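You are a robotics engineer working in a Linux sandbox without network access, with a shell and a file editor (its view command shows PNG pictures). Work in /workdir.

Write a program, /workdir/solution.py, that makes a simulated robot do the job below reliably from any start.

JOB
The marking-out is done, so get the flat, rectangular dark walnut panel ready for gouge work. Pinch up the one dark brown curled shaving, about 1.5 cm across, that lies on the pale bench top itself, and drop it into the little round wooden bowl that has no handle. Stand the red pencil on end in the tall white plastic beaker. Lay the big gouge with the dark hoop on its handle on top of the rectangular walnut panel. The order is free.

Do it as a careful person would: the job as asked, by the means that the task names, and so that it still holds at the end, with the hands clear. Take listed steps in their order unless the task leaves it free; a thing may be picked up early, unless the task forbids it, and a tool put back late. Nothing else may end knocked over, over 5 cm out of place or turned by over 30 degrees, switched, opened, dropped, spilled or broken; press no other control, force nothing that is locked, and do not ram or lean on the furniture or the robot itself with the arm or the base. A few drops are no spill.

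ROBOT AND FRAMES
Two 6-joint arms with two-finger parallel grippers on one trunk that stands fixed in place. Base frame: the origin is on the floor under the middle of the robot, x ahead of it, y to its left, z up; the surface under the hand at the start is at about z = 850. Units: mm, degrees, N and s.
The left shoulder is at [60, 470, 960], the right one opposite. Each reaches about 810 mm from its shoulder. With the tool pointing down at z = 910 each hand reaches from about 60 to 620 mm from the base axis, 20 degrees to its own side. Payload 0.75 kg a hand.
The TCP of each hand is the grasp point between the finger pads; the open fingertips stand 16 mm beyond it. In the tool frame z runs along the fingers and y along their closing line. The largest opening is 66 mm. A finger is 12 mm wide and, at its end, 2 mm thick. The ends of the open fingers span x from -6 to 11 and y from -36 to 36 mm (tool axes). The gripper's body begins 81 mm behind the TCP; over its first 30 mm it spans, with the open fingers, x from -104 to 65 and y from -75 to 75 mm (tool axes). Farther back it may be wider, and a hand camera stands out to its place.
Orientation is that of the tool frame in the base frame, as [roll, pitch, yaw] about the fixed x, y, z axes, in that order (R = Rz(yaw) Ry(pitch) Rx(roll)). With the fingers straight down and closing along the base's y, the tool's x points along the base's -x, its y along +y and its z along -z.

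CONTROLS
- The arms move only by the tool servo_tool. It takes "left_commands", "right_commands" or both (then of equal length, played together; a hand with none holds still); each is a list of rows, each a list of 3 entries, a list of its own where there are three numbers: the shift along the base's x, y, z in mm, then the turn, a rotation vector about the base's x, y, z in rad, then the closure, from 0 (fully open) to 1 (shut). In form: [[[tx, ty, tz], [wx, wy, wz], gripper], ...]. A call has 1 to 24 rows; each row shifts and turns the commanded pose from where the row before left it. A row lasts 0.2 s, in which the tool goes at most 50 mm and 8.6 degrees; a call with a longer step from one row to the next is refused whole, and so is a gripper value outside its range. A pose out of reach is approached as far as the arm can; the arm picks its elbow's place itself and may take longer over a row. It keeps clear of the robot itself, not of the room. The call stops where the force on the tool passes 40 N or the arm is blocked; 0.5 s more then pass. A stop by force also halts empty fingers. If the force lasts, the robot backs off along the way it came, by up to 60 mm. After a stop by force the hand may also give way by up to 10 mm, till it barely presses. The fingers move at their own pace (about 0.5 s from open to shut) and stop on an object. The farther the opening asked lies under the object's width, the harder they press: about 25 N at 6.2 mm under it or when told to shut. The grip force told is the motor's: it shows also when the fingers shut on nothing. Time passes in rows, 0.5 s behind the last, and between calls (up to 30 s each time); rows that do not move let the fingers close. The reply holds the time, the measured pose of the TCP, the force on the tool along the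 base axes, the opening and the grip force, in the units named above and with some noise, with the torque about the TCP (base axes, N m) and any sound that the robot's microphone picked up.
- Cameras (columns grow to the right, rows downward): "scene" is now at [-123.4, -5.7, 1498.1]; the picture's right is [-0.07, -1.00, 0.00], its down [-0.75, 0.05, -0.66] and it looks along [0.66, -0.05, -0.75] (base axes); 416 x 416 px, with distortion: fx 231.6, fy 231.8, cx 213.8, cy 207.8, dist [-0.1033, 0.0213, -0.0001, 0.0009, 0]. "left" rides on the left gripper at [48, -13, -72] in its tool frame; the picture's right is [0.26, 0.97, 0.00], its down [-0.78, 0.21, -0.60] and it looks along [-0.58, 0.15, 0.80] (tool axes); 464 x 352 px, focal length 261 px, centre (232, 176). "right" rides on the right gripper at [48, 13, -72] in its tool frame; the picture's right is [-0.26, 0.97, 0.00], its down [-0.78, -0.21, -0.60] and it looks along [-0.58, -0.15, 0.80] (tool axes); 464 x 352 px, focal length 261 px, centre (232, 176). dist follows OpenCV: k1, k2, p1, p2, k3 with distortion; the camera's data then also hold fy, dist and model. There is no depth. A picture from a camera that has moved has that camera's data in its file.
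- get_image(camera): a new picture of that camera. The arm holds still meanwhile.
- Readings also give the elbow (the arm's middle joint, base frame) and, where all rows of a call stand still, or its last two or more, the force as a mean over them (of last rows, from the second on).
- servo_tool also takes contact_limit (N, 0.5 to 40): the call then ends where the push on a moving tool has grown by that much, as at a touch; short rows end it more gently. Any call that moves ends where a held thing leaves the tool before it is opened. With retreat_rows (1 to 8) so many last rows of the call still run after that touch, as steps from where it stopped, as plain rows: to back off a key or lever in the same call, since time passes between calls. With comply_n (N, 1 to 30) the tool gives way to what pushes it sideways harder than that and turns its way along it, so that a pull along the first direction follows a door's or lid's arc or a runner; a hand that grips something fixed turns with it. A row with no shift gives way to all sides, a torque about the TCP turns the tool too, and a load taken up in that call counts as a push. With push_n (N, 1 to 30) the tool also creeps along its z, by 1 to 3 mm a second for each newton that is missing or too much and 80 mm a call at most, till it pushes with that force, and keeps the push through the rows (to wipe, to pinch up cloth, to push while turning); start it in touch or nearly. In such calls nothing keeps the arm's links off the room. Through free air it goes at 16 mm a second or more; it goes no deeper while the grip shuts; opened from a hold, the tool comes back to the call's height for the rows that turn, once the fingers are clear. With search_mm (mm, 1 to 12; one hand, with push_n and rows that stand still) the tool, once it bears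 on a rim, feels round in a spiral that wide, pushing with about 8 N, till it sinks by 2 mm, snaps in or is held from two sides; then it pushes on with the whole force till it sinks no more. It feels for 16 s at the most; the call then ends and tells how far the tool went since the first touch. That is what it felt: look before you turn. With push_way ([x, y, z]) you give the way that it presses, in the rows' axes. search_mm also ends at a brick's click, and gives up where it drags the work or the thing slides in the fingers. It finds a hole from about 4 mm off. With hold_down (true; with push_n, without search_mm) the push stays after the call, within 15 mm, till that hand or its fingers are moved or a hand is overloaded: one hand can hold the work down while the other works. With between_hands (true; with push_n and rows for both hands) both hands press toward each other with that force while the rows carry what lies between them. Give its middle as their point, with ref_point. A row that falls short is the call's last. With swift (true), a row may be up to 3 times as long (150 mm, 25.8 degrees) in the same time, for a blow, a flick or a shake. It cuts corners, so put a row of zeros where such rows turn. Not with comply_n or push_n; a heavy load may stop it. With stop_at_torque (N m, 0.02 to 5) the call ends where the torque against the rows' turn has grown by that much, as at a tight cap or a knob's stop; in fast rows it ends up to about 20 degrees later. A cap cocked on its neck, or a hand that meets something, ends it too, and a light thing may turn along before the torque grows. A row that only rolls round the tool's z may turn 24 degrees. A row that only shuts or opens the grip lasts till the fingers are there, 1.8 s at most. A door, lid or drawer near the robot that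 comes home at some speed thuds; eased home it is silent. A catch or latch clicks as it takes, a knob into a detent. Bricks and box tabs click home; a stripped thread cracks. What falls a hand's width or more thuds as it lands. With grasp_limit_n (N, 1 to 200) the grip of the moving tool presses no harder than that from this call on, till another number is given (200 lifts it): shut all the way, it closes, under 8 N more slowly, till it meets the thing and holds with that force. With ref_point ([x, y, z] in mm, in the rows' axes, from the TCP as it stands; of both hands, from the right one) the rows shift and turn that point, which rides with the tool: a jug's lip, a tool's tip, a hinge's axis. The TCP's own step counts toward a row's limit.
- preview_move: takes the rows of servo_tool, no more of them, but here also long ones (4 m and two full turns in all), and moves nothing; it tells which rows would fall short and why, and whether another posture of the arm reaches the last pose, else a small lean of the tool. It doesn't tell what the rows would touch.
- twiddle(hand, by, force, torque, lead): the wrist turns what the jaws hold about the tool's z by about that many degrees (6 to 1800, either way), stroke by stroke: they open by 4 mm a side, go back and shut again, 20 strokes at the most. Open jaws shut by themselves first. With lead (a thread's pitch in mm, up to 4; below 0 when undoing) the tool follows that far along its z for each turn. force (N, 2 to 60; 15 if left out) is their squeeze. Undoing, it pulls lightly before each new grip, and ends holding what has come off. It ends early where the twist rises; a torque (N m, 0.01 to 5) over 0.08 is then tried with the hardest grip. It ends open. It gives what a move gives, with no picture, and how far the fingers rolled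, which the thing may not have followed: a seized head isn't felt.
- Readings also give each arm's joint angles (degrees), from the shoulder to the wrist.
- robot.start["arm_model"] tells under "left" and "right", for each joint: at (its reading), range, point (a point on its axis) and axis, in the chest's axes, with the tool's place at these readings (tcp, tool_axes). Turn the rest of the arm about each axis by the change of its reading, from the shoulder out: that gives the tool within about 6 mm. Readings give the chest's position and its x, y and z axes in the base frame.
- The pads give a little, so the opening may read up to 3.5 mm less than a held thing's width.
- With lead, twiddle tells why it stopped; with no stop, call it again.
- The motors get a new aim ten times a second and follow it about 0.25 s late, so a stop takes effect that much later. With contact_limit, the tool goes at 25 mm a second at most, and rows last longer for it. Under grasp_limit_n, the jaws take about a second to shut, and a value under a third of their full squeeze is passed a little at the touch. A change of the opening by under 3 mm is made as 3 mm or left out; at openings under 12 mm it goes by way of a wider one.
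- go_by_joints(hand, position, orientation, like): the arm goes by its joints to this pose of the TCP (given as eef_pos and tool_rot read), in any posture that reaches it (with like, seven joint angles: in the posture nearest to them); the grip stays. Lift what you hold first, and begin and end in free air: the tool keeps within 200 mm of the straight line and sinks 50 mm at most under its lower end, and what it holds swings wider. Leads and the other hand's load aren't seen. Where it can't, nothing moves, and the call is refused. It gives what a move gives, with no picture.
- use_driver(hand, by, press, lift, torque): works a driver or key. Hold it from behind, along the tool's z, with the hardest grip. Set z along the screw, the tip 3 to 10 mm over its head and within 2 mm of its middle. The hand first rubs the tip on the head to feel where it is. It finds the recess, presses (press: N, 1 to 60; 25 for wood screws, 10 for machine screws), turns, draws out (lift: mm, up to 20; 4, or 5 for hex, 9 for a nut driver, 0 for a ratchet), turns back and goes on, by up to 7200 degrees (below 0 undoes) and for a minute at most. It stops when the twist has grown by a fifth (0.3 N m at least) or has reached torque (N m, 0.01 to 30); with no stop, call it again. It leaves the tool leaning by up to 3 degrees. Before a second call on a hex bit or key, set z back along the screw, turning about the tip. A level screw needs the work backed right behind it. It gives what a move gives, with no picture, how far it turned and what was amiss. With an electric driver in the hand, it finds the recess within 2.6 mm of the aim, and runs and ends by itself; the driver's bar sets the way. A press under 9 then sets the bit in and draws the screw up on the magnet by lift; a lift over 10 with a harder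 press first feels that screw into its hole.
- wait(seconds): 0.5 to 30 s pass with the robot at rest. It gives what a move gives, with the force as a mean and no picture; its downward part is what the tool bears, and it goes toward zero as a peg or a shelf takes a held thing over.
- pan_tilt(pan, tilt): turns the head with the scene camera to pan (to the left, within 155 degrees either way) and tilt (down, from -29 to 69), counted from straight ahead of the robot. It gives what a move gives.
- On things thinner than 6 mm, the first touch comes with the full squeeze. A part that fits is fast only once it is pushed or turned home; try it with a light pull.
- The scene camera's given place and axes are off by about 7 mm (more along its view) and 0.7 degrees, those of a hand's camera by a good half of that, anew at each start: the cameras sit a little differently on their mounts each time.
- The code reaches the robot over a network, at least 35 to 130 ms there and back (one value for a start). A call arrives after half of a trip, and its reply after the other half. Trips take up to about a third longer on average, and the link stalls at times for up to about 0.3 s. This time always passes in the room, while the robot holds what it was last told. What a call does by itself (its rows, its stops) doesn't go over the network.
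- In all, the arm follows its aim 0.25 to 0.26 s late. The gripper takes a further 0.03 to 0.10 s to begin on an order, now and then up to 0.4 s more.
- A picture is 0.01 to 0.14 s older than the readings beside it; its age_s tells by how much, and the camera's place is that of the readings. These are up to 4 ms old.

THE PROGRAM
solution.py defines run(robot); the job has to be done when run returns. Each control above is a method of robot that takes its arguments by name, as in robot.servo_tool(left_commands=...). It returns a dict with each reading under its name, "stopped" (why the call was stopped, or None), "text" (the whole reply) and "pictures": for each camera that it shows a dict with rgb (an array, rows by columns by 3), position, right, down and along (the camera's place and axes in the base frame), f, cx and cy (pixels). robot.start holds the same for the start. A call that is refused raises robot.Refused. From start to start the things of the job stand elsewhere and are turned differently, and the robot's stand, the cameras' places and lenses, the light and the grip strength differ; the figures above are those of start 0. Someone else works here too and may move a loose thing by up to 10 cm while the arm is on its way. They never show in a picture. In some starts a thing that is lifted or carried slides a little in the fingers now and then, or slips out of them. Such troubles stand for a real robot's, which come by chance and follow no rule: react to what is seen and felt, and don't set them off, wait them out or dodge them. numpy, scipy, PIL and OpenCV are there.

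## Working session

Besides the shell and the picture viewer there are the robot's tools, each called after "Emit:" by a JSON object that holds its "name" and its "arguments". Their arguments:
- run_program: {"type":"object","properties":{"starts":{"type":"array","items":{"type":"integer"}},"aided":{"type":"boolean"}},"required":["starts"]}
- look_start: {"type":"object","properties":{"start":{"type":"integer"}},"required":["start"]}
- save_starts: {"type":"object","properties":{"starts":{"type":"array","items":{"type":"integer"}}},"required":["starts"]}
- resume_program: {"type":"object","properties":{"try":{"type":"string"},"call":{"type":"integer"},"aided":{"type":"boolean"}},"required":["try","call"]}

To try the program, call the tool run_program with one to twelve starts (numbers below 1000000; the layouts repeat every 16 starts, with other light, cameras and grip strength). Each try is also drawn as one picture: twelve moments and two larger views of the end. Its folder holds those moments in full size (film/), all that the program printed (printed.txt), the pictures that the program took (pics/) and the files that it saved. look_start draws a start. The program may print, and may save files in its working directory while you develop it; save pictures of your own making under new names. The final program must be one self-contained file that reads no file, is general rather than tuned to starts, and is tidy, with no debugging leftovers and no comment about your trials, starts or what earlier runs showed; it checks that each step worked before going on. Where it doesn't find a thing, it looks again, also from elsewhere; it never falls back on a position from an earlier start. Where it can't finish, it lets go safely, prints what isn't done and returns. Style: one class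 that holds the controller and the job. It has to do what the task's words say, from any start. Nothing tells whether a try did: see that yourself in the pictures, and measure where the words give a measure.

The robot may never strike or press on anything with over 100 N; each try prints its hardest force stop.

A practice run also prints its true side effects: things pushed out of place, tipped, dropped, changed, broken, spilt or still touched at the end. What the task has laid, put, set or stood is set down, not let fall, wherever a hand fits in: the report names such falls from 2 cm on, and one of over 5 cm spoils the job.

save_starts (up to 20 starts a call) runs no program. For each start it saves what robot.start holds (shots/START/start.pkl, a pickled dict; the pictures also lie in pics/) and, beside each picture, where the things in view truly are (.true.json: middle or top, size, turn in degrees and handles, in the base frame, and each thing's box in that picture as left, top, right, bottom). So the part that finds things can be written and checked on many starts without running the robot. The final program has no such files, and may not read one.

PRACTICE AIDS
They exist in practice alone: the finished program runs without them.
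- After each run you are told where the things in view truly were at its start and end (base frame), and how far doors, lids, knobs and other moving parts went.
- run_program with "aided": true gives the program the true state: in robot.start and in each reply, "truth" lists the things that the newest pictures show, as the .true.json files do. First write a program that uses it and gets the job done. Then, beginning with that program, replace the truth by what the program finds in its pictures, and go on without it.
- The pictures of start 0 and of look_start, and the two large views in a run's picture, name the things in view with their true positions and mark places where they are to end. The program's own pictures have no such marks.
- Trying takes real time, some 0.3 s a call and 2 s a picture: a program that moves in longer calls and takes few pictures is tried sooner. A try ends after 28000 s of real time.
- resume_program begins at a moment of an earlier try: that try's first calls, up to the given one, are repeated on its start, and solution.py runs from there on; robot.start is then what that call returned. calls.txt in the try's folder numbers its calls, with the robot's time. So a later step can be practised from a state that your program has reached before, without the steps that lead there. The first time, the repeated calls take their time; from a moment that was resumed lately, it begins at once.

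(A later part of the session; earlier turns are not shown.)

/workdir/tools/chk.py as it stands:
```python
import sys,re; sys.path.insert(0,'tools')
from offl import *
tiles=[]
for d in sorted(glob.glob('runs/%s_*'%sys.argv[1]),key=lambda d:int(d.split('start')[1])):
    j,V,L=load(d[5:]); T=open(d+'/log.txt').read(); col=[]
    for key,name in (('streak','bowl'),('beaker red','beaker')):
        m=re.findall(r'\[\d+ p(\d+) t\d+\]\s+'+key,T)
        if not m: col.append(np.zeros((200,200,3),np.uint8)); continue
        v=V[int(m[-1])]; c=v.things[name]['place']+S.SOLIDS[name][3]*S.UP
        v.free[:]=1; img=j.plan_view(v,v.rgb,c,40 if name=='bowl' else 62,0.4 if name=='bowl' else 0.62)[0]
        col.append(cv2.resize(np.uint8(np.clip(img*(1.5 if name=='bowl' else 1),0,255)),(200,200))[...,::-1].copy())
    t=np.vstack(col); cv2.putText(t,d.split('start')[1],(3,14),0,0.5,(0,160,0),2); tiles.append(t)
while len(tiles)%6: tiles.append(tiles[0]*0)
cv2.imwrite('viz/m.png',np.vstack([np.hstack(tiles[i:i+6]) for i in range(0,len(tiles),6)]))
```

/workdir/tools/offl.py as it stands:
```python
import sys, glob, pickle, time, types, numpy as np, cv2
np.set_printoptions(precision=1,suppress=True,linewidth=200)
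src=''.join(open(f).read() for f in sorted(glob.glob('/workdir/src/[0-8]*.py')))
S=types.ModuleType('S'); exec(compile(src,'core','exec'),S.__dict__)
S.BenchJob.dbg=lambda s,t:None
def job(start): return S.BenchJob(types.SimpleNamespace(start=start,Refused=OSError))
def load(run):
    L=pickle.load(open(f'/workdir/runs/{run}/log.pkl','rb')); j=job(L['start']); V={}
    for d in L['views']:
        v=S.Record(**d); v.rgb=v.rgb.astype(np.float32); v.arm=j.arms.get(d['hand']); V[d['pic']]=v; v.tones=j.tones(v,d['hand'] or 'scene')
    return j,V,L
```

Emit:
{"name": "run_program", "arguments": {"starts": [259,260,261,262,263,264,265,266,267,268,273,274]}}

```text
start 259: the program ran to its end; ended at 309 s after 165 calls; force stops 0; side effects: none; picture: runs/049_start259/film.png
truly, at the start (base frame, mm): small wooden bowl middle [507.0, 252.0, 864.0], turned -49.0 degrees; pencil middle [400.0, -76.0, 854.0], turned -154.0 degrees; white plastic beaker middle [404.0, -238.0, 933.0], turned 95.0 degrees; hooped carving gouge middle [570.0, -2.0, 863.0], turned 88.0 degrees; walnut panel middle [321.0, 138.0, 861.0], turned -114.0 degrees
truly, at the end (base frame, mm): curled shaving middle [512.0, 248.0, 858.0], turned 154.0 degrees; small wooden bowl middle [507.0, 252.0, 864.0], turned -49.0 degrees; white plastic beaker middle [404.0, -238.0, 933.0], turned 95.0 degrees; hooped carving gouge middle [304.0, 148.0, 885.0], turned 57.0 degrees; walnut panel middle [321.0, 138.0, 861.0], turned -114.0 degrees
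truly, parts that move: sliding clamp jaw slides from -88 (shut) to 85 (open) mm: -0.5 at the start, -0.5 to -0.5 on the way, -0.5 at the end; vice handle turns from 0 (shut) to 6300 (open) degrees: 3734 at the start, 3734 to 3734 on the way, 3734 at the end; vice jaw slides from 0 (shut) to 70 (open) mm: 41.5 at the start, 41.5 to 41.5 on the way, 41.5 at the end; clamp release lever turns from 0 (shut) to 18 (open) degrees: -0 at the start, -0 to -0 on the way, -0 at the end; clamp trigger turns from 0 (shut) to 18 (open) degrees: -0 at the start, -0 to -0 on the way, -0 at the end
All done.
calls 165 pics 39 time 309.4 cpu 43

start 260: the program ran to its end; ended at 322 s after 171 calls; force stops 0; side effects: none; picture: runs/049_start260/film.png
truly, at the start (base frame, mm): small wooden bowl middle [548.0, 317.0, 864.0], turned 45.0 degrees; pencil middle [347.0, -69.0, 854.0], turned 3.0 degrees; white plastic beaker middle [495.0, -273.0, 933.0], turned 151.0 degrees; hooped carving gouge middle [553.0, 107.0, 863.0], turned 86.0 degrees; walnut panel middle [367.0, 134.0, 861.0], turned -1.0 degrees
truly, at the end (base frame, mm): curled shaving middle [549.0, 315.0, 858.0], turned 165.0 degrees; small wooden bowl middle [548.0, 317.0, 864.0], turned 45.0 degrees; white plastic beaker middle [495.0, -273.0, 933.0], turned 151.0 degrees; hooped carving gouge middle [374.0, 137.0, 885.0], turned 0.0 degrees; walnut panel middle [367.0, 134.0, 861.0], turned -1.0 degrees
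truly, parts that move: sliding clamp jaw slides from -88 (shut) to 85 (open) mm: -0.5 at the start, -0.5 to -0.5 on the way, -0.5 at the end; clamp release lever turns from 0 (shut) to 18 (open) degrees: -0 at the start, -0 to -0 on the way, -0 at the end; vice handle turns from 0 (shut) to 6300 (open) degrees: 3734 at the start, 3734 to 3734 on the way, 3734 at the end; vice jaw slides from 0 (shut) to 70 (open) mm: 41.5 at the start, 41.5 to 41.5 on the way, 41.5 at the end; clamp trigger turns from 0 (shut) to 18 (open) degrees: -0 at the start, -0 to -0 on the way, -0 at the end
All done.
calls 171 pics 42 time 322.0 cpu 47

start 261: the program ran to its end; ended at 577 s after 280 calls; force stops 0; side effects: none; picture: runs/049_start261/film.png
truly, at the start (base frame, mm): small wooden bowl middle [527.0, 409.0, 864.0], turned 173.0 degrees; pencil middle [359.0, -67.0, 854.0], turned -157.0 degrees; white plastic beaker middle [382.0, -195.0, 933.0], turned 25.0 degrees; hooped carving gouge middle [548.0, 48.0, 863.0], turned -90.0 degrees; walnut panel middle [332.0, 128.0, 861.0], turned 155.0 degrees
truly, at the end (base frame, mm): small wooden bowl middle [527.0, 409.0, 864.0], turned 173.0 degrees; white plastic beaker middle [382.0, -195.0, 933.0], turned 25.0 degrees; hooped carving gouge middle [343.0, 129.0, 886.0], turned -26.0 degrees; walnut panel middle [332.0, 128.0, 861.0], turned 155.0 degrees; drill plug middle [650.0, 470.0, 905.0], turned 0.0 degrees
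truly, parts that move: vice handle turns from 0 (shut) to 6300 (open) degrees: 3734 at the start, 3734 to 3734 on the way, 3734 at the end; vice jaw slides from 0 (shut) to 70 (open) mm: 41.5 at the start, 41.5 to 41.5 on the way, 41.5 at the end; clamp release lever turns from 0 (shut) to 18 (open) degrees: -0 at the start, -0 to -0 on the way, -0 at the end; sliding clamp jaw slides from -88 (shut) to 85 (open) mm: -0.5 at the start, -0.5 to -0.5 on the way, -0.5 at the end; clamp trigger turns from 0 (shut) to 18 (open) degrees: -0 at the start, -0 to -0 on the way, -0 at the end
A step failed: stopped in row 3 (left hand): the held thing left the tool; the commanded pose is now the measured one
A step failed: stopped in row 7 (left hand): the held thing left the tool; the commanded pose is now the measured one
A step failed: stopped in row 8 (left hand): the held thing left the tool; the commanded pose is now the measured one
All done.
calls 280 pics 60 time 577.0 cpu 76

start 262: the program ran to its end; ended at 457 s after 219 calls; force stops 0; side effects: none; picture: runs/049_start262/film.png
truly, at the start (base frame, mm): small wooden bowl middle [548.0, 301.0, 864.0], turned -74.0 degrees; pencil middle [264.0, -25.0, 854.0], turned 84.0 degrees; white plastic beaker middle [439.0, -146.0, 933.0], turned 153.0 degrees; hooped carving gouge middle [569.0, 65.0, 863.0], turned 98.0 degrees; walnut panel middle [422.0, 97.0, 861.0], turned 66.0 degrees
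truly, at the end (base frame, mm): small wooden bowl middle [549.0, 300.0, 864.0], turned -74.0 degrees; white plastic beaker middle [439.0, -146.0, 933.0], turned 153.0 degrees; hooped carving gouge middle [421.0, 98.0, 885.0], turned 66.0 degrees; walnut panel middle [422.0, 97.0, 861.0], turned 66.0 degrees
truly, parts that move: sliding clamp jaw slides from -88 (shut) to 85 (open) mm: -0.5 at the start, -0.5 to -0.5 on the way, -0.5 at the end; vice handle turns from 0 (shut) to 6300 (open) degrees: 3734 at the start, 3734 to 3734 on the way, 3734 at the end; vice jaw slides from 0 (shut) to 70 (open) mm: 41.5 at the start, 41.5 to 41.5 on the way, 41.5 at the end; clamp release lever turns from 0 (shut) to 18 (open) degrees: -0 at the start, -0 to -0 on the way, -0 at the end; clamp trigger turns from 0 (shut) to 18 (open) degrees: -0 at the start, -0 to -0 on the way, -0 at the end
A step failed: stopped in row 21 (left hand): the held thing left the tool; the commanded pose is now the measured one
All done.
calls 219 pics 49 time 457.0 cpu 60

start 263: the program ran to its end; ended at 396 s after 198 calls; force stops 0; side effects: none; picture: runs/049_start263/film.png
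truly, at the start (base frame, mm): small wooden bowl middle [588.0, 324.0, 864.0], turned -31.0 degrees; pencil middle [331.0, 138.0, 854.0], turned -98.0 degrees; white plastic beaker middle [394.0, -136.0, 933.0], turned 20.0 degrees; hooped carving gouge middle [589.0, 133.0, 863.0], turned 75.0 degrees; walnut panel middle [431.0, 105.0, 861.0], turned 88.0 degrees
truly, at the end (base frame, mm): small wooden bowl middle [588.0, 324.0, 864.0], turned -31.0 degrees; white plastic beaker middle [394.0, -136.0, 933.0], turned 20.0 degrees; hooped carving gouge middle [433.0, 103.0, 886.0], turned 89.0 degrees; walnut panel middle [431.0, 105.0, 861.0], turned 88.0 degrees
truly, parts that move: vice handle turns from 0 (shut) to 6300 (open) degrees: 3734 at the start, 3734 to 3734 on the way, 3734 at the end; vice jaw slides from 0 (shut) to 70 (open) mm: 41.5 at the start, 41.5 to 41.5 on the way, 41.5 at the end; clamp release lever turns from 0 (shut) to 18 (open) degrees: -0 at the start, -0 to -0 on the way, -0 at the end; sliding clamp jaw slides from -88 (shut) to 85 (open) mm: -0.5 at the start, -0.5 to -0.5 on the way, -0.5 at the end; clamp trigger turns from 0 (shut) to 18 (open) degrees: -0 at the start, -0 to -0 on the way, -0 at the end
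All done.
calls 198 pics 44 time 395.7 cpu 49

start 264: the program ran to its end; ended at 402 s after 189 calls; force stops 0; side effects: none; picture: runs/049_start264/film.png
truly, at the start (base frame, mm): small wooden bowl middle [520.0, 382.0, 864.0], turned -62.0 degrees; pencil middle [321.0, -97.0, 854.0], turned 171.0 degrees; white plastic beaker middle [431.0, -215.0, 933.0], turned -71.0 degrees; hooped carving gouge middle [557.0, 76.0, 863.0], turned 109.0 degrees; walnut panel middle [401.0, 101.0, 861.0], turned -93.0 degrees
truly, at the end (base frame, mm): small wooden bowl middle [520.0, 382.0, 864.0], turned -62.0 degrees; white plastic beaker middle [431.0, -215.0, 933.0], turned -71.0 degrees; hooped carving gouge middle [404.0, 100.0, 886.0], turned 79.0 degrees; walnut panel middle [400.0, 101.0, 861.0], turned -93.0 degrees; drill plug middle [650.0, 470.0, 905.0], turned 0.0 degrees
truly, parts that move: sliding clamp jaw slides from -88 (shut) to 85 (open) mm: -0.5 at the start, -0.5 to -0.5 on the way, -0.5 at the end; vice handle turns from 0 (shut) to 6300 (open) degrees: 3734 at the start, 3734 to 3734 on the way, 3734 at the end; vice jaw slides from 0 (shut) to 70 (open) mm: 41.5 at the start, 41.5 to 41.5 on the way, 41.5 at the end; clamp release lever turns from 0 (shut) to 18 (open) degrees: -0 at the start, -0 to -0 on the way, -0 at the end; clamp trigger turns from 0 (shut) to 18 (open) degrees: -0 at the start, -0 to -0 on the way, -0 at the end
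A step failed: the shaving is not in the fingers
All done.
calls 189 pics 44 time 401.7 cpu 54

start 265: the program ran to its end; ended at 437 s after 238 calls; force stops 0; side effects: none; picture: runs/049_start265/film.png
truly, at the start (base frame, mm): small wooden bowl middle [512.0, 346.0, 864.0], turned 52.0 degrees; pencil middle [278.0, -82.0, 854.0], turned -113.0 degrees; white plastic beaker middle [434.0, -345.0, 933.0], turned -113.0 degrees; hooped carving gouge middle [532.0, -95.0, 863.0], turned -89.0 degrees; walnut panel middle [420.0, 2.0, 861.0], turned 91.0 degrees; one-hand bar clamp middle [631.0, -315.0, 789.0], turned 10.0 degrees
truly, at the end (base frame, mm): small wooden bowl middle [512.0, 346.0, 864.0], turned 52.0 degrees; white plastic beaker middle [434.0, -345.0, 933.0], turned -113.0 degrees; hooped carving gouge middle [422.0, 7.0, 887.0], turned -90.0 degrees; walnut panel middle [420.0, 2.0, 861.0], turned 91.0 degrees
truly, parts that move: sliding clamp jaw slides from -88 (shut) to 85 (open) mm: -0.5 at the start, -0.5 to -0.5 on the way, -0.5 at the end; vice handle turns from 0 (shut) to 6300 (open) degrees: 3734 at the start, 3734 to 3734 on the way, 3734 at the end; vice jaw slides from 0 (shut) to 70 (open) mm: 41.5 at the start, 41.5 to 41.5 on the way, 41.5 at the end; clamp release lever turns from 0 (shut) to 18 (open) degrees: -0 at the start, -0 to -0 on the way, -0 at the end; clamp trigger turns from 0 (shut) to 18 (open) degrees: -0 at the start, -0 to -0 on the way, -0 at the end
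A step failed: the pencil is not in the fingers
All done.
calls 238 pics 53 time 436.5 cpu 63

start 266: the program ran to its end; ended at 447 s after 219 calls; force stops 0; side effects: none; picture: runs/049_start266/film.png
truly, at the start (base frame, mm): small wooden bowl middle [467.0, 310.0, 864.0], turned 92.0 degrees; pencil middle [428.0, -53.0, 854.0], turned 26.0 degrees; white plastic beaker middle [392.0, -292.0, 933.0], turned -88.0 degrees; hooped carving gouge middle [543.0, -66.0, 863.0], turned 89.0 degrees; walnut panel middle [337.0, 112.0, 861.0], turned -85.0 degrees; one-hand bar clamp middle [631.0, -315.0, 789.0], turned 10.0 degrees
truly, at the end (base frame, mm): small wooden bowl middle [467.0, 310.0, 864.0], turned 92.0 degrees; white plastic beaker middle [392.0, -292.0, 933.0], turned -87.0 degrees; hooped carving gouge middle [346.0, 122.0, 886.0], turned 76.0 degrees; walnut panel middle [337.0, 112.0, 861.0], turned -85.0 degrees
truly, parts that move: sliding clamp jaw slides from -88 (shut) to 85 (open) mm: -0.5 at the start, -0.5 to -0.5 on the way, -0.5 at the end; vice handle turns from 0 (shut) to 6300 (open) degrees: 3734 at the start, 3734 to 3734 on the way, 3734 at the end; vice jaw slides from 0 (shut) to 70 (open) mm: 41.5 at the start, 41.5 to 41.5 on the way, 41.5 at the end; clamp release lever turns from 0 (shut) to 18 (open) degrees: -0 at the start, -0 to -0 on the way, -0 at the end; clamp trigger turns from 0 (shut) to 18 (open) degrees: -0 at the start, -0 to -0 on the way, -0 at the end
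A step failed: stopped in row 12 (right hand): the held thing left the tool; the commanded pose is now the measured one
All done.
calls 219 pics 51 time 447.1 cpu 61

start 267: the program ran to its end; ended at 419 s after 213 calls; force stops 0; side effects: none; picture: runs/049_start267/film.png
truly, at the start (base frame, mm): small wooden bowl middle [563.0, 345.0, 864.0], turned 2.0 degrees; pencil middle [329.0, 7.0, 854.0], turned 101.0 degrees; white plastic beaker middle [347.0, -194.0, 933.0], turned 149.0 degrees; hooped carving gouge middle [605.0, 112.0, 863.0], turned 104.0 degrees; walnut panel middle [448.0, 85.0, 861.0], turned -82.0 degrees
truly, at the end (base frame, mm): curled shaving middle [564.0, 343.0, 858.0], turned 161.0 degrees; small wooden bowl middle [563.0, 345.0, 864.0], turned 2.0 degrees; white plastic beaker middle [347.0, -194.0, 933.0], turned 149.0 degrees; hooped carving gouge middle [449.0, 90.0, 885.0], turned 78.0 degrees; walnut panel middle [448.0, 85.0, 861.0], turned -82.0 degrees
truly, parts that move: vice handle turns from 0 (shut) to 6300 (open) degrees: 3734 at the start, 3734 to 3734 on the way, 3734 at the end; vice jaw slides from 0 (shut) to 70 (open) mm: 41.5 at the start, 41.5 to 41.5 on the way, 41.5 at the end; sliding clamp jaw slides from -88 (shut) to 85 (open) mm: -0.5 at the start, -0.5 to -0.5 on the way, -0.5 at the end; clamp release lever turns from 0 (shut) to 18 (open) degrees: -0 at the start, -0 to -0 on the way, -0 at the end; clamp trigger turns from 0 (shut) to 18 (open) degrees: -0 at the start, -0 to -0 on the way, -0 at the end
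All done.
calls 213 pics 42 time 418.7 cpu 45

start 268: the program ran to its end; ended at 410 s after 213 calls; force stops 0; side effects: none; picture: runs/049_start268/film.png
truly, at the start (base frame, mm): small wooden bowl middle [523.0, 384.0, 864.0], turned 154.0 degrees; pencil middle [289.0, -22.0, 854.0], turned -135.0 degrees; white plastic beaker middle [279.0, -212.0, 933.0], turned 146.0 degrees; hooped carving gouge middle [561.0, 50.0, 863.0], turned -99.0 degrees; walnut panel middle [343.0, 145.0, 861.0], turned -174.0 degrees
truly, at the end (base frame, mm): curled shaving middle [525.0, 383.0, 858.0], turned 170.0 degrees; small wooden bowl middle [523.0, 384.0, 864.0], turned 154.0 degrees; white plastic beaker middle [309.0, -253.0, 933.0], turned 145.0 degrees; hooped carving gouge middle [341.0, 147.0, 886.0], turned -173.0 degrees; walnut panel middle [343.0, 145.0, 861.0], turned -174.0 degrees
truly, parts that move: sliding clamp jaw slides from -88 (shut) to 85 (open) mm: -0.5 at the start, -0.5 to -0.5 on the way, -0.5 at the end; vice handle turns from 0 (shut) to 6300 (open) degrees: 3734 at the start, 3734 to 3734 on the way, 3734 at the end; vice jaw slides from 0 (shut) to 70 (open) mm: 41.5 at the start, 41.5 to 41.5 on the way, 41.5 at the end; clamp release lever turns from 0 (shut) to 18 (open) degrees: -0 at the start, -0 to -0 on the way, -0 at the end; clamp trigger turns from 0 (shut) to 18 (open) degrees: -0 at the start, -0 to -0 on the way, -0 at the end
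All done.
calls 213 pics 46 time 409.7 cpu 48

start 273: the program ran to its end; ended at 494 s after 251 calls; force stops 0; side effects: none; picture: runs/049_start273/film.png
truly, at the start (base frame, mm): small wooden bowl middle [537.0, 245.0, 864.0], turned 83.0 degrees; pencil middle [274.0, -10.0, 854.0], turned 67.0 degrees; white plastic beaker middle [413.0, -287.0, 933.0], turned 175.0 degrees; hooped carving gouge middle [545.0, -45.0, 863.0], turned 88.0 degrees; walnut panel middle [421.0, -11.0, 861.0], turned -100.0 degrees
truly, at the end (base frame, mm): curled shaving middle [540.0, 251.0, 857.0], turned 156.0 degrees; small wooden bowl middle [537.0, 245.0, 864.0], turned 83.0 degrees; white plastic beaker middle [413.0, -287.0, 933.0], turned 175.0 degrees; hooped carving gouge middle [428.0, 0.0, 885.0], turned 78.0 degrees; walnut panel middle [421.0, -11.0, 861.0], turned -100.0 degrees
truly, parts that move: sliding clamp jaw slides from -88 (shut) to 85 (open) mm: -0.5 at the start, -0.5 to -0.5 on the way, -0.5 at the end; vice handle turns from 0 (shut) to 6300 (open) degrees: 3734 at the start, 3734 to 3734 on the way, 3734 at the end; vice jaw slides from 0 (shut) to 70 (open) mm: 41.5 at the start, 41.5 to 41.5 on the way, 41.5 at the end; clamp release lever turns from 0 (shut) to 18 (open) degrees: -0 at the start, -0 to -0 on the way, -0 at the end; clamp trigger turns from 0 (shut) to 18 (open) degrees: -0 at the start, -0 to -0 on the way, -0 at the end
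A step failed: stopped in row 8 (left hand): the held thing left the tool; the commanded pose is now the measured one
All done.
calls 251 pics 55 time 493.4 cpu 66

start 274: the program ran to its end; ended at 462 s after 212 calls; force stops 0; side effects: none; picture: runs/049_start274/film.png
truly, at the start (base frame, mm): small wooden bowl middle [609.0, 265.0, 864.0], turned 9.0 degrees; pencil middle [326.0, -116.0, 854.0], turned -78.0 degrees; white plastic beaker middle [402.0, -283.0, 933.0], turned -17.0 degrees; hooped carving gouge middle [544.0, 15.0, 863.0], turned -89.0 degrees; walnut panel middle [410.0, 87.0, 861.0], turned 96.0 degrees
truly, at the end (base frame, mm): small wooden bowl middle [609.0, 265.0, 864.0], turned 9.0 degrees; pencil middle [401.0, -262.0, 938.0], turned -90.0 degrees; white plastic beaker middle [402.0, -283.0, 933.0], turned -18.0 degrees; hooped carving gouge middle [413.0, 88.0, 885.0], turned -92.0 degrees; walnut panel middle [410.0, 87.0, 861.0], turned 96.0 degrees
truly, parts that move: clamp release lever turns from 0 (shut) to 18 (open) degrees: -0 at the start, -0 to -0 on the way, -0 at the end; sliding clamp jaw slides from -88 (shut) to 85 (open) mm: -0.5 at the start, -0.5 to -0.5 on the way, -0.5 at the end; vice handle turns from 0 (shut) to 6300 (open) degrees: 3734 at the start, 3734 to 3734 on the way, 3734 at the end; vice jaw slides from 0 (shut) to 70 (open) mm: 41.5 at the start, 41.5 to 41.5 on the way, 41.5 at the end
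All done.
calls 212 pics 48 time 461.9 cpu 54
```

```bash
cd /workdir; python3 tools/chk.py 049 >/dev/null; for d in runs/049_*; do echo -n "${d: -3}: "; grep 'streak' $d/log.txt | awk '{printf "%s ", $NF}'; echo; done; cat runs/049_start274/pics/$(ls runs/049_start274/pics | grep left.json | tail -1) | cut -c1-600; cat runs/049_start274/printed.txt | head -3
```

```text
259: 3.84 
260: 3.30 
261: 0.72 0.71 
262: 0.00 0.00 0.51 1.59 0.14 1.17 
263: 3.10 
264: 3.67 3.56 
265: 3.34 3.87 
266: 3.45 3.16 
267: 3.24 
268: 3.74 
273: 0.00 0.77 0.59 1.52 
274: 0.72 
{"position": [434.1, 124.7, 1126.7], "right": [-0.9682, -0.2101, 0.1361], "down": [-0.1942, 0.9734, 0.1211], "along": [-0.158, 0.0907, -0.9833], "f": 260.6, "cx": 232.0, "cy": 176.0, "age_s": 0.014}
All done.
calls 212 pics 48 time 461.9 cpu 54
```

View /workdir/viz/m.png

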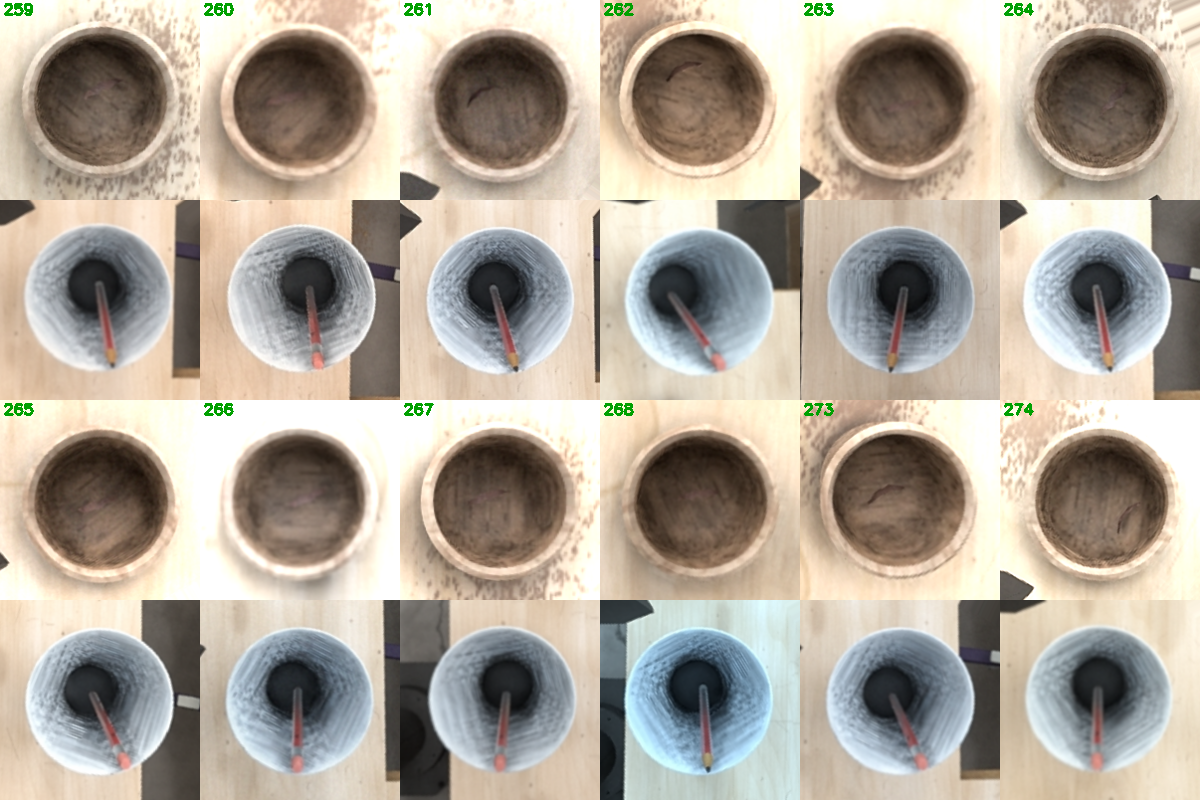

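```bash
cd /workdir && cat tools/build.sh && tools/build.sh final && wc solution.py && awk 'length>115' solution.py; grep -n dbg solution.py; python -m py_compile solution.py && echo ok; grep -n "^class \|^def \|^import\|^from" solution.py; grep -n "open(\|pickle\|truth" solution.py
```

```text
#!/bin/bash
cd /workdir
if [ "$1" = final ]; then cat src/*.py | grep -v 'self\.dbg' > solution.py; else cat src/[0-8]*.py tools/dev_tail.py > solution.py; fi
python -m py_compile solution.py && wc -l solution.py
1489 solution.py
 1489  9620 82585 solution.py
ok
6:from itertools import product
7:from types import SimpleNamespace as Record
9:import cv2
10:import numpy as np
11:from scipy.ndimage import map_coordinates
12:from scipy.optimize import least_squares, minimize
13:from scipy.sparse.csgraph import dijkstra
14:from scipy.spatial.transform import Rotation
85:def turn(axis, angle):
97:def heading(yaw):
102:def tool_axes(yaw, pitch=0.0, roll=0.0):
107:def choices(*values):
112:def wrap(angle, period=2 * np.pi):
116:def blur(image, sigma):
120:def disc(size):
124:def ramp(value, low, high):
129:def corner_distance(one, other):
134:class BenchJob:
1488:def run(robot):
```

```bash
cd /workdir && sed -n 1,420p solution.py
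```

```text
"""Gets the walnut panel ready for gouge work.

The shaving goes into the bowl, the pencil into the beaker and the gouge onto the panel.
Lengths are in mm, angles in radians, and places in the base frame unless a name says otherwise.
"""
from itertools import product
from types import SimpleNamespace as Record

import cv2
import numpy as np
from scipy.ndimage import map_coordinates
from scipy.optimize import least_squares, minimize
from scipy.sparse.csgraph import dijkstra
from scipy.spatial.transform import Rotation

DEG = np.pi / 180
UP = np.array([0.0, 0.0, 1.0])
FINGERS_DOWN = np.diag([-1.0, 1.0, -1.0])
BENCH = 850.0
BENCH_HUE = (0.065, 0.09)                        # logs of red over green and of green over blue

# The arm and its hand (tool axes).
JOINTS = [0, 1, 3, 4, 5, 6]                      # the readings that belong to real joints
JOINT_PLAY = np.array([0.15, 0.7, 0.48, 0.2, 0.25, 0.15]) * DEG    # lag from friction, each way
WIDEST = 66.0
TIP = np.array([5.5, 0.0, 16.0])                 # middle of the shut fingertips
TIP_HALF_WIDTH = 5.0
FINGER_BACK = np.array([0.2, 0.42, -1.0])        # a finger's outline, from its tip's +x corner
FINGER_FRONT = np.array([-0.35, 0.09, -1.0])     # and from its -x corner
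HAND_BALLS = np.array([                          # x, y, z and radius of the gripper's body and cameras
    [0, -50, -96, 26], [0, 0, -96, 26], [0, 50, -96, 26], [48, 0, -85, 22],
    [-80, 0, -118, 30], [0, 0, -135, 36], [0, 0, -200, 45]], float)
FINGER_BALLS = 24                                # so many of an arm's balls trace its fingers
FAST, CAREFUL, SLOW, CREEP = 34.0, 20.0, 8.0, 2.5    # paces, in mm a row
PARK = np.array([280.0, 500.0, 1160.0])          # the left hand's; the right one's lies opposite

# The things: half length, half width, rounding and height of the room that each takes up.
SOLIDS = {"panel": (100, 65, 0, 22), "gouge": (100, 0, 15, 30), "pencil": (83, 0, 4, 8),
          "shaving": (7, 0, 2.5, 5), "bowl": (0, 0, 31, 29), "beaker": (0, 0, 46, 165)}
CLUTTER_FRONT, CLUTTER_HEIGHT = 590, 105         # allowed for whatever stands beyond the things
PENCIL_FOOT = 11.0                               # over the bench, when it stands in the beaker
PENCIL_GRIP = 62.0                               # from the middle of its red paint
GOUGE_GRIP, GOUGE_BALANCE = -28.0, -15.0         # from its middle toward its edge
HANDLE_AXIS = 14.0
HOVER, LIFT = 42.0, 55.0                         # back along the fingers before a grasp, and up after it
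OVER_RIM = 183.0                                 # the pencil's lift over its place in the beaker
DROP_HEIGHT = 20.0                               # of the fingertips in the bowl, over the bench
OPENINGS = {"shaving": 24.0, "pencil": 26.0, "gouge": 40.0}
FULL_FORCE = 200
PINCHES = {"shaving": (2.6, 7.5),                # opening and force: quick or hard jaws would flick it away
           "pencil": (0, FULL_FORCE), "gouge": (0, FULL_FORCE)}
WIDTHS = {"shaving": (1.5, 21), "pencil": (2, 11), "gouge": (17, 34)}      # as read when held
STEP, TOUCH_LAG, EASE = 1.5, 2.0, 2.5            # a touch-down's step, the lag that ends it, and its easing off
CRAMPED = {"shaving": 8.3, "pencil": 8.3, "gouge": 4.5}    # from this cost of its grasp, a thing is raked free
RAKE = 30.0                                      # by a stroke of this length
LOOK_DISTANCE, CLOSE_LOOK = 230.0, 150.0
ATTEMPTS = 6
RELEASE = 18.0                                   # the opening inside the bowl and the beaker

# How each thing looks from above: the height of its outline, the angles to try, and its patches.
# A patch is (colour, weight, x, y, half length, half width, rounding) in the thing's own axes.
# A "not" colour only counts against a match; the others count for it where seen and else against.
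LOOKS = {
    "panel": (11, range(0, 180, 6), [
        ("walnut", 1, 0, 0, 100, 65, 0),
        ("not walnut", 0.7, 0, 0, 100, 65, 15), ("not walnut", -0.7, 0, 0, 100, 65, 0)]),
    "gouge": (14, range(0, 360, 6), [
        ("amber", 1, -48, 0, 50, 13, 0), ("steel", 0.4, -105, 0, 6, 13, 0), ("steel", 0.5, 56, 0, 54, 11, 0),
        ("not amber", 0.5, -48, 0, 50, 13, 12), ("not amber", -0.5, -48, 0, 50, 13, 0),
        ("not steel", 0.3, 56, 26, 54, 10, 0), ("not steel", 0.3, 56, -26, 54, 10, 0)]),
    "pencil": (4, range(0, 180, 3), [
        ("red", 1, 0, 0, 67, 3.5, 0), ("not red", 0.1, 0, 0, 67, 3.5, 10), ("not red", -0.1, 0, 0, 67, 3.5, 0),
        ("not reddish", 0.4, 0, 12, 67, 3.5, 0), ("not reddish", 0.4, 0, -12, 67, 3.5, 0)]),
    "bowl": (29, [0], [
        ("hollow", 1, 0, 0, 0, 0, 26), ("not dark", 0.6, 0, 0, 0, 0, 46), ("not dark", -0.6, 0, 0, 0, 0, 29)]),
    "beaker": (165, [0], [
        ("white", 1, 0, 0, 0, 0, 45), ("white", -0.8, 0, 0, 0, 0, 30),
        ("not bluish", 0.7, 0, 0, 0, 0, 56), ("not bluish", -0.7, 0, 0, 0, 0, 45)]),
}
LEAST_FIT = {"panel": 0.22, "gouge": 0.22, "pencil": 0.17, "bowl": 0.3, "beaker": 0.22}
LIKENESS = 0.6                                   # from this fit on, a mark is clearly like the shaving
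WORK_CENTRE, WORK_HALF = np.array([370.0, 30.0]), np.array([290.0, 530.0])    # where the arms reach


def turn(axis, angle):
    """Rotation matrices about the x (0), y (1) or z (2) axis."""
    angle = np.asarray(angle, float)
    i, j = (axis + 1) % 3, (axis + 2) % 3
    matrix = np.zeros(angle.shape + (3, 3))
    matrix[..., axis, axis] = 1
    matrix[..., i, i] = matrix[..., j, j] = np.cos(angle)
    matrix[..., j, i] = np.sin(angle)
    matrix[..., i, j] = -np.sin(angle)
    return matrix


def heading(yaw):
    """Level unit vectors."""
    return turn(2, yaw)[..., 0]


def tool_axes(yaw, pitch=0.0, roll=0.0):
    """Fingers down, closing across the heading yaw, pitched back along it and rolled round it."""
    return turn(2, yaw) @ turn(0, roll) @ turn(1, pitch) @ FINGERS_DOWN


def choices(*values):
    """Every combination of the values, as one flat array for each."""
    return [grid.ravel() for grid in np.meshgrid(*values, indexing="ij")]


def wrap(angle, period=2 * np.pi):
    return (angle + period / 2) % period - period / 2


def blur(image, sigma):
    return cv2.GaussianBlur(image.astype(np.float32), (0, 0), sigma)


def disc(size):
    return cv2.getStructuringElement(cv2.MORPH_ELLIPSE, (size, size))


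def ramp(value, low, high):
    """0 at low, 1 at high."""
    return np.clip((value - low) / (high - low), 0, 1)


def corner_distance(one, other):
    """Signed distance from a square corner, given those from its two sides."""
    return np.hypot(np.maximum(one, 0), np.maximum(other, 0)) + np.minimum(np.maximum(one, other), 0)


class BenchJob:
    """The controller and the job."""

    def __init__(self, robot):
        self.robot = robot
        self.failures = (RuntimeError, LookupError, ValueError, robot.Refused)
        self.reading = robot.start
        self.arms = {name: self.make_arm(name) for name in ("left", "right")}
        self.hues = {"scene": [], "left": [], "right": []}    # the bench's, in each picture so far
        self.things = {}                     # where each thing is believed to be
        self.from_head = {}                  # where the head's camera last showed it
        self.offsets = {}                    # from there to where the hands find it
        self.scene_shift = np.zeros(3)       # the usual such offset
        self.handled = set()                 # the things that have been taken up
        self.placed = set()                  # and those that have then been let go where they belong
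        self.troubles = 0
        self.random = np.random.default_rng(0)

    # ------------------------------------------------------------------ kinematics

    def make_arm(self, name):
        """An arm's geometry, with the state of its controller and of its calibration."""
        start = self.robot.start
        model = start["arm_model"][name]
        points = np.array(model["point"])
        sense = np.sign(model["axis"][0][2])
        upper = turn(2, -sense * model["at"][0] * DEG) @ (points[3] - points[1])
        position, axes = self.read_pose(name)
        picture = start["pictures"][name]
        return Record(
            name=name, sense=sense, shoulder=points[1] + start["chest position"],
            upper=np.linalg.norm(upper), fore=np.linalg.norm(points[5] - points[3]),
            hand=np.linalg.norm(model["tcp"] - points[5]),
            kink=np.arctan2(upper[0], upper[2]) - model["at"][1] * DEG,
            limits=np.array(model["range"])[JOINTS].T * DEG,
            lens=axes.T @ (picture["position"] - position),
            lens_axes=axes.T @ np.column_stack([picture[k] for k in ("right", "down", "along")]),
            command=(position, axes), rising=np.ones(6, bool), lags=np.array([-JOINT_PLAY, JOINT_PLAY]),
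            closure=0.0, opening=WIDEST, load=None,
            errors=np.zeros(12), tips=None, views=[], ties=[])

    @staticmethod
    def forward(arm, joints):
        """TCP, tool axes, elbow and wrist for joint angles (any leading shape)."""
        q = np.moveaxis(joints, -1, 0)
        base = turn(2, arm.sense * q[0])
        elbow = arm.shoulder + (base @ turn(1, q[1] + arm.kink))[..., 2] * arm.upper
        fore = base @ turn(1, q[1] + q[2])
        wrist = elbow + fore[..., 2] * arm.fore
        axes = fore @ turn(2, arm.sense * q[3]) @ turn(1, q[4]) @ turn(2, arm.sense * q[5])
        return wrist + axes[..., 2] * arm.hand, axes, elbow, wrist

    @staticmethod
    def inverse(arm, position, axes, reached=False):
        """Joint angles with the elbow up and the wrist bent forward; NaN for a pose out of reach."""
        span = position - axes[..., 2] * arm.hand - arm.shoulder
        length = np.linalg.norm(span, axis=-1)
        yaw = np.arctan2(span[..., 1], span[..., 0])
        slope = np.arccos(span[..., 2] / length)
        if reached:
            length = min(length, arm.upper + arm.fore - 0.01)
        excess = arm.upper ** 2 - arm.fore ** 2
        with np.errstate(invalid="ignore"):
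            upper = slope - np.arccos((length ** 2 + excess) / (2 * arm.upper * length))
            fore = slope + np.arccos((length ** 2 - excess) / (2 * arm.fore * length))
        wrist = np.swapaxes(turn(2, yaw) @ turn(1, fore), -1, -2) @ axes
        return np.stack([arm.sense * yaw, upper - arm.kink, fore - upper + arm.kink,
                         arm.sense * np.arctan2(wrist[..., 1, 2], wrist[..., 0, 2]),
                         np.arccos(np.clip(wrist[..., 2, 2], -1, 1)),
                         arm.sense * np.arctan2(wrist[..., 2, 1], -wrist[..., 2, 0])], axis=-1)

    def read_pose(self, name):
        angles = self.reading[name + "_tool_rot"]
        return (np.array(self.reading[name + "_eef_pos"], float),
                Rotation.from_euler("xyz", angles, degrees=True).as_matrix())

    def joints(self, arm):
        """The true joint angles: the readings, corrected by the calibration."""
        return self.inverse(arm, *self.read_pose(arm.name), reached=True) + arm.errors[:6]

    def pose(self, arm):
        return self.forward(arm, self.joints(arm))[:2]

    # ------------------------------------------------------------------ cameras

    def make_view(self, picture, arm=None):
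        """A picture with its camera; a hand's picture also has the joints as they were read."""
        view = Record(
            rgb=picture["rgb"].astype(np.float32), arm=arm, position=np.array(picture["position"]),
            axes=np.column_stack([picture[k] for k in ("right", "down", "along")]),
            focal=np.array([picture["f"], picture.get("fy", picture["f"])]),
            centre=np.array([picture["cx"], picture["cy"]]) - 0.5,
            dist=np.array(picture.get("dist", np.zeros(5)), float),
            free=np.ones(picture["rgb"].shape[:2], np.uint8))
        if arm:
            axes = view.axes @ arm.lens_axes.T
            view.joints = self.inverse(arm, view.position - axes @ arm.lens, axes, reached=True)
            view.opening = self.reading[arm.name + "_width"]
            self.correct_view(view)
        view.tones = self.tones(view, arm.name if arm else "scene")
        return view

    def hand_view(self, arm):
        view = self.make_view(self.robot.get_image(camera=arm.name)["pictures"][arm.name], arm)
        if arm.tips is not None and view.opening > WIDEST - 3:
            self.learn_from(view)
        return view

    def scene_view(self):
        """A picture from the head, with the arms and a carried gouge masked out."""
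        view = self.make_view(self.robot.get_image(camera="scene")["pictures"]["scene"])
        for arm in self.arms.values():
            bulky = arm.load if arm.load and arm.load.name == "gouge" else None
            centres, radii = self.balls(arm, self.joints(arm), arm.opening, bulky)
            local = (centres - self.scene_shift - view.position) @ view.axes
            for pixel, size in zip(self.to_pixels(view, local), (radii + 14) * view.focal[0] / local[:, 2]):
                cv2.circle(view.free, pixel.round().astype(int), max(int(size), 1), 0, -1)
        return view

    @staticmethod
    def mount(arm, errors):
        """The hand camera's place and axes in the tool frame."""
        return arm.lens + errors[6:9], Rotation.from_rotvec(errors[9:]).as_matrix() @ arm.lens_axes

    def camera_pose(self, arm, joints, errors):
        position, axes = self.forward(arm, joints + errors[:6])[:2]
        lens, lens_axes = self.mount(arm, errors)
        return position + axes @ lens, axes @ lens_axes

    def correct_view(self, view):
        """Gives a hand's view its calibrated place, and masks out the fingers."""
        arm = view.arm
        view.position, view.axes = self.camera_pose(arm, view.joints, arm.errors)
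        lens, lens_axes = self.mount(arm, arm.errors)
        covered = np.zeros_like(view.free)
        for outline in self.finger_outlines(view.opening, 60):
            if view.opening < WIDEST - 10:       # the fingers' roots then stand in the view
                outline = np.vstack([outline, outline[1] + [0, 70, 0], outline[1] - [0, 70, 0]])
            pixels = self.to_pixels(view, (outline - lens) @ lens_axes)
            cv2.fillConvexPoly(covered, cv2.convexHull(pixels.round().astype(np.int32)), 1)
        view.free = 1 - cv2.dilate(covered, np.ones((9, 9), np.uint8))

    @staticmethod
    def finger_outlines(opening, length):
        """Four points along each finger's outline, round its tip, in the tool frame."""
        back = TIP + [TIP_HALF_WIDTH, opening / 2, 0]
        front = TIP + [-TIP_HALF_WIDTH, opening / 2, 0]
        outline = np.array([back + FINGER_BACK * length, back, front, front + FINGER_FRONT * length])
        return np.array([outline, outline * [1, -1, 1]])

    @staticmethod
    def to_pixels(view, points):
        """Pixels of points in the camera's own frame; what lies behind it goes far outside."""
        x, y = np.moveaxis(points[..., :2] / np.maximum(points[..., 2:], 1e-3), -1, 0)
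        k1, k2, p1, p2, k3 = view.dist
        r2 = np.minimum(x * x + y * y, 3.0)
        gain = 1 + r2 * (k1 + r2 * (k2 + r2 * k3))
        bent = np.stack([x * gain + 2 * p1 * x * y + p2 * (r2 + 2 * x * x),
                         y * gain + 2 * p2 * x * y + p1 * (r2 + 2 * y * y)], axis=-1)
        return np.clip(bent * view.focal + view.centre, -1e4, 1e4)

    def sample(self, view, image, points):
        """An image's values at these points, and which of the points the view shows."""
        pixels = self.to_pixels(view, (points - view.position) @ view.axes)
        where = [pixels[..., 1], pixels[..., 0]]
        return (map_coordinates(image, where, order=1),
                map_coordinates(view.free, where, order=0) > 0)

    def plan_view(self, view, image, centre, half, step):
        """An image redrawn as a map of the level plane through centre: rows along y, columns x."""
        x, y = np.meshgrid(*[np.arange(-h, h + step / 2, step) for h in np.broadcast_to(half, 2)])
        points = centre + np.dstack([x, y, 0 * x])
        local = (points - view.position) @ view.axes
        pixels = self.to_pixels(view, local).astype(np.float32)
        shown = cv2.remap(view.free, pixels, None, cv2.INTER_NEAREST) > 0
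        shown &= view.position[2] - centre[2] > 0.35 * np.linalg.norm(local, axis=-1)
        if shown.any():
            image = blur(image, max(0.3, 0.35 * step * view.focal[0] / np.median(local[shown, 2])))
        drawn = cv2.remap(image, pixels, None, cv2.INTER_LINEAR, borderMode=cv2.BORDER_REPLICATE)
        return drawn, shown, points

    def bench_samples(self, view, tones):
        """The tones of the light pixels where the bench should be."""
        drawn, shown, _ = self.plan_view(view, tones, np.array([420, 0, BENCH]), (170, 600), 5)
        seen = drawn[shown] if shown.sum() > 30 else tones[view.free > 0]
        return seen[seen[:, 0] > np.percentile(seen[:, 0], 80) - 0.4]

    def bench_hue(self, view, camera, logs, clipped):
        """The bench's hue as this camera has shown it so far. The robot's own dark grey, low in the
        picture, tells the colour cast well enough to sort the bench from other light things."""
        low = blur(view.rgb[2 * len(view.rgb) // 3:], 3).reshape(-1, 3)
        grey = low[low.sum(axis=1) <= np.percentile(low.sum(axis=1), 40)]
        expected = np.median(-np.diff(np.log(grey + 4)), axis=0) + BENCH_HUE
        bench = self.bench_samples(view, np.dstack([logs.mean(axis=2), -np.diff(logs), clipped.max(axis=2)]))
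        usable = (bench[:, 3] < 0.1) & (abs((bench[:, 1:3] - expected).sum(axis=1)) < 0.15)
        self.hues[camera].append(np.median(bench[usable, 1:3], axis=0) if usable.mean() > 0.03 else expected)
        return np.median(self.hues[camera], axis=0)

    def tones(self, view, camera):
        """Lightness, redness and yellowness as log ratios to the bare bench.
        An over-exposed channel is filled in from the others."""
        rgb = blur(view.rgb, 0.6)
        logs, clipped = np.log(rgb + 4), ramp(rgb, 240, 252)
        red, yellow = self.bench_hue(view, camera, logs, clipped)
        levels = logs - np.float32([red + yellow, yellow, 0])
        trusted = np.minimum((levels + clipped).min(axis=2), levels.max(axis=2))
        levels += clipped * np.maximum(trusted[..., None] - levels, 0)
        tones = np.dstack([levels.mean(axis=2), -np.diff(levels)])
        tones[..., 0] -= np.median(self.bench_samples(view, tones)[:, 0])
        return tones

    # ------------------------------------------------------------------ calibration

    def find_fingertips(self, arm, views):
        """Fits the open fingers' outline to the pictures, which tells how the camera sits."""
        view = views[0]
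        light = blur(np.max([v.rgb.mean(axis=2) for v in views], axis=0), 0.8)
        light = ramp(light, 40, np.percentile(light, 70))
        outlines = self.finger_outlines(WIDEST, 18)
        share = np.linspace(0.1, 0.9, 12)[:, None, None, None]
        points = outlines[:, :-1] + share * np.diff(outlines, axis=1)

        def pixels(tool_points, shift):
            return self.to_pixels(view, (tool_points - arm.lens - shift) @ arm.lens_axes)

        corners = pixels(outlines, 0)
        outward = np.diff(corners, axis=1)[..., ::-1] * [1, -1]
        outward /= np.linalg.norm(outward, axis=-1, keepdims=True)
        inward = corners.mean(axis=1, keepdims=True) - corners[:, 1:]
        outward *= -np.sign((outward * inward).sum(axis=-1, keepdims=True))

        def mismatch(shift, gap):
            edge = pixels(points, shift)
            inside, outside = [map_coordinates(light, (edge + s * outward).T[::-1], order=1)
                               for s in (-gap, gap)]
            return (inside - outside).mean()

        shift = min(product(np.arange(-10.0, 11, 2), repeat=3), key=lambda s: mismatch(np.array(s), 4))
        for gap in (3, 1):
            simplex = np.vstack([shift, shift + np.eye(3)])
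            shift = minimize(mismatch, shift, args=(gap,), method="Nelder-Mead",
                             options={"initial_simplex": simplex, "xatol": 0.05}).x
        arm.tips = pixels(outlines[:, 1:3], shift)
        arm.errors[6:9] = shift

    def grain(self, view, centre):
        """The bench's fine pattern as a map, and where the map is bare bench."""
        drawn, shown, points = self.plan_view(view, view.tones, centre, 230, 1.0)
        soft = blur(drawn, 2)
        bare = shown & (soft[..., 0] > -0.6) & (abs(soft[..., 1]) < 0.1) & (abs(soft[..., 2]) < 0.13)
        bare &= np.linalg.norm(points - view.position, axis=-1) < 480
        bare = cv2.erode(bare.astype(np.uint8), np.ones((7, 7), np.uint8))
        light = drawn[..., 0] * bare
        fine, coarse = [blur(light, s) / (blur(bare, s) + 1e-3) for s in (0.9, 3.5)]
        return np.clip(fine - coarse, -0.06, 0.06) * bare, bare, points

    def tie_views(self, new, old, search):
        """Pairs of rays, each in its camera's frame, that meet on the same mark on the bench."""
        centre = self.aim_point(new)
        grain, bare, points = self.grain(new, centre)
        other, other_bare, _ = self.grain(old, centre)
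        half, rim = 18, 18 + search
        usable = cv2.blur((bare & other_bare).astype(np.float32), (2 * half + 1,) * 2) > 0.9
        usable[:rim] = usable[-rim:] = usable[:, :rim] = usable[:, -rim:] = False
        marks = cv2.goodFeaturesToTrack(grain, 60, 0.02, 16, mask=usable.astype(np.uint8), blockSize=9)
        pairs = []
        for col, row in [] if marks is None else marks[:, 0].astype(int):
            fit = cv2.matchTemplate(other[row - rim:row + rim + 1, col - rim:col + rim + 1],
                                    grain[row - half:row + half + 1, col - half:col + half + 1],
                                    cv2.TM_CCOEFF_NORMED)
            _, best, _, (i, j) = cv2.minMaxLoc(fit)
            if best < 0.5 or not (0 < i < 2 * search and 0 < j < 2 * search):
                continue
            fraction = [(c - a) / (2 * (2 * b - a - c) + 1e-9)
                        for a, b, c in (fit[j, i - 1:i + 2], fit[j - 1:j + 2, i])]
            if cv2.circle(fit, (i, j), 5, 0, -1).max() < best - 0.08:
                shift = np.append(np.array([i, j]) + fraction - search, 0)
                pairs.append([points[row, col], points[row, col] + shift])
        if len(pairs) >= 4:
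            here, there = np.swapaxes(pairs, 0, 1)
            new.arm.ties.append([(v.joints, (p - v.position) @ v.axes) for v, p in ((new, here), (old, there))])

    @staticmethod
    def aim_point(view):
        """The place on the bench that a hand's view shows best."""
        ray = view.axes @ [0, -0.25, 1]
        return view.position + ray * (view.position[2] - BENCH) / max(-ray[2], 0.4)
```

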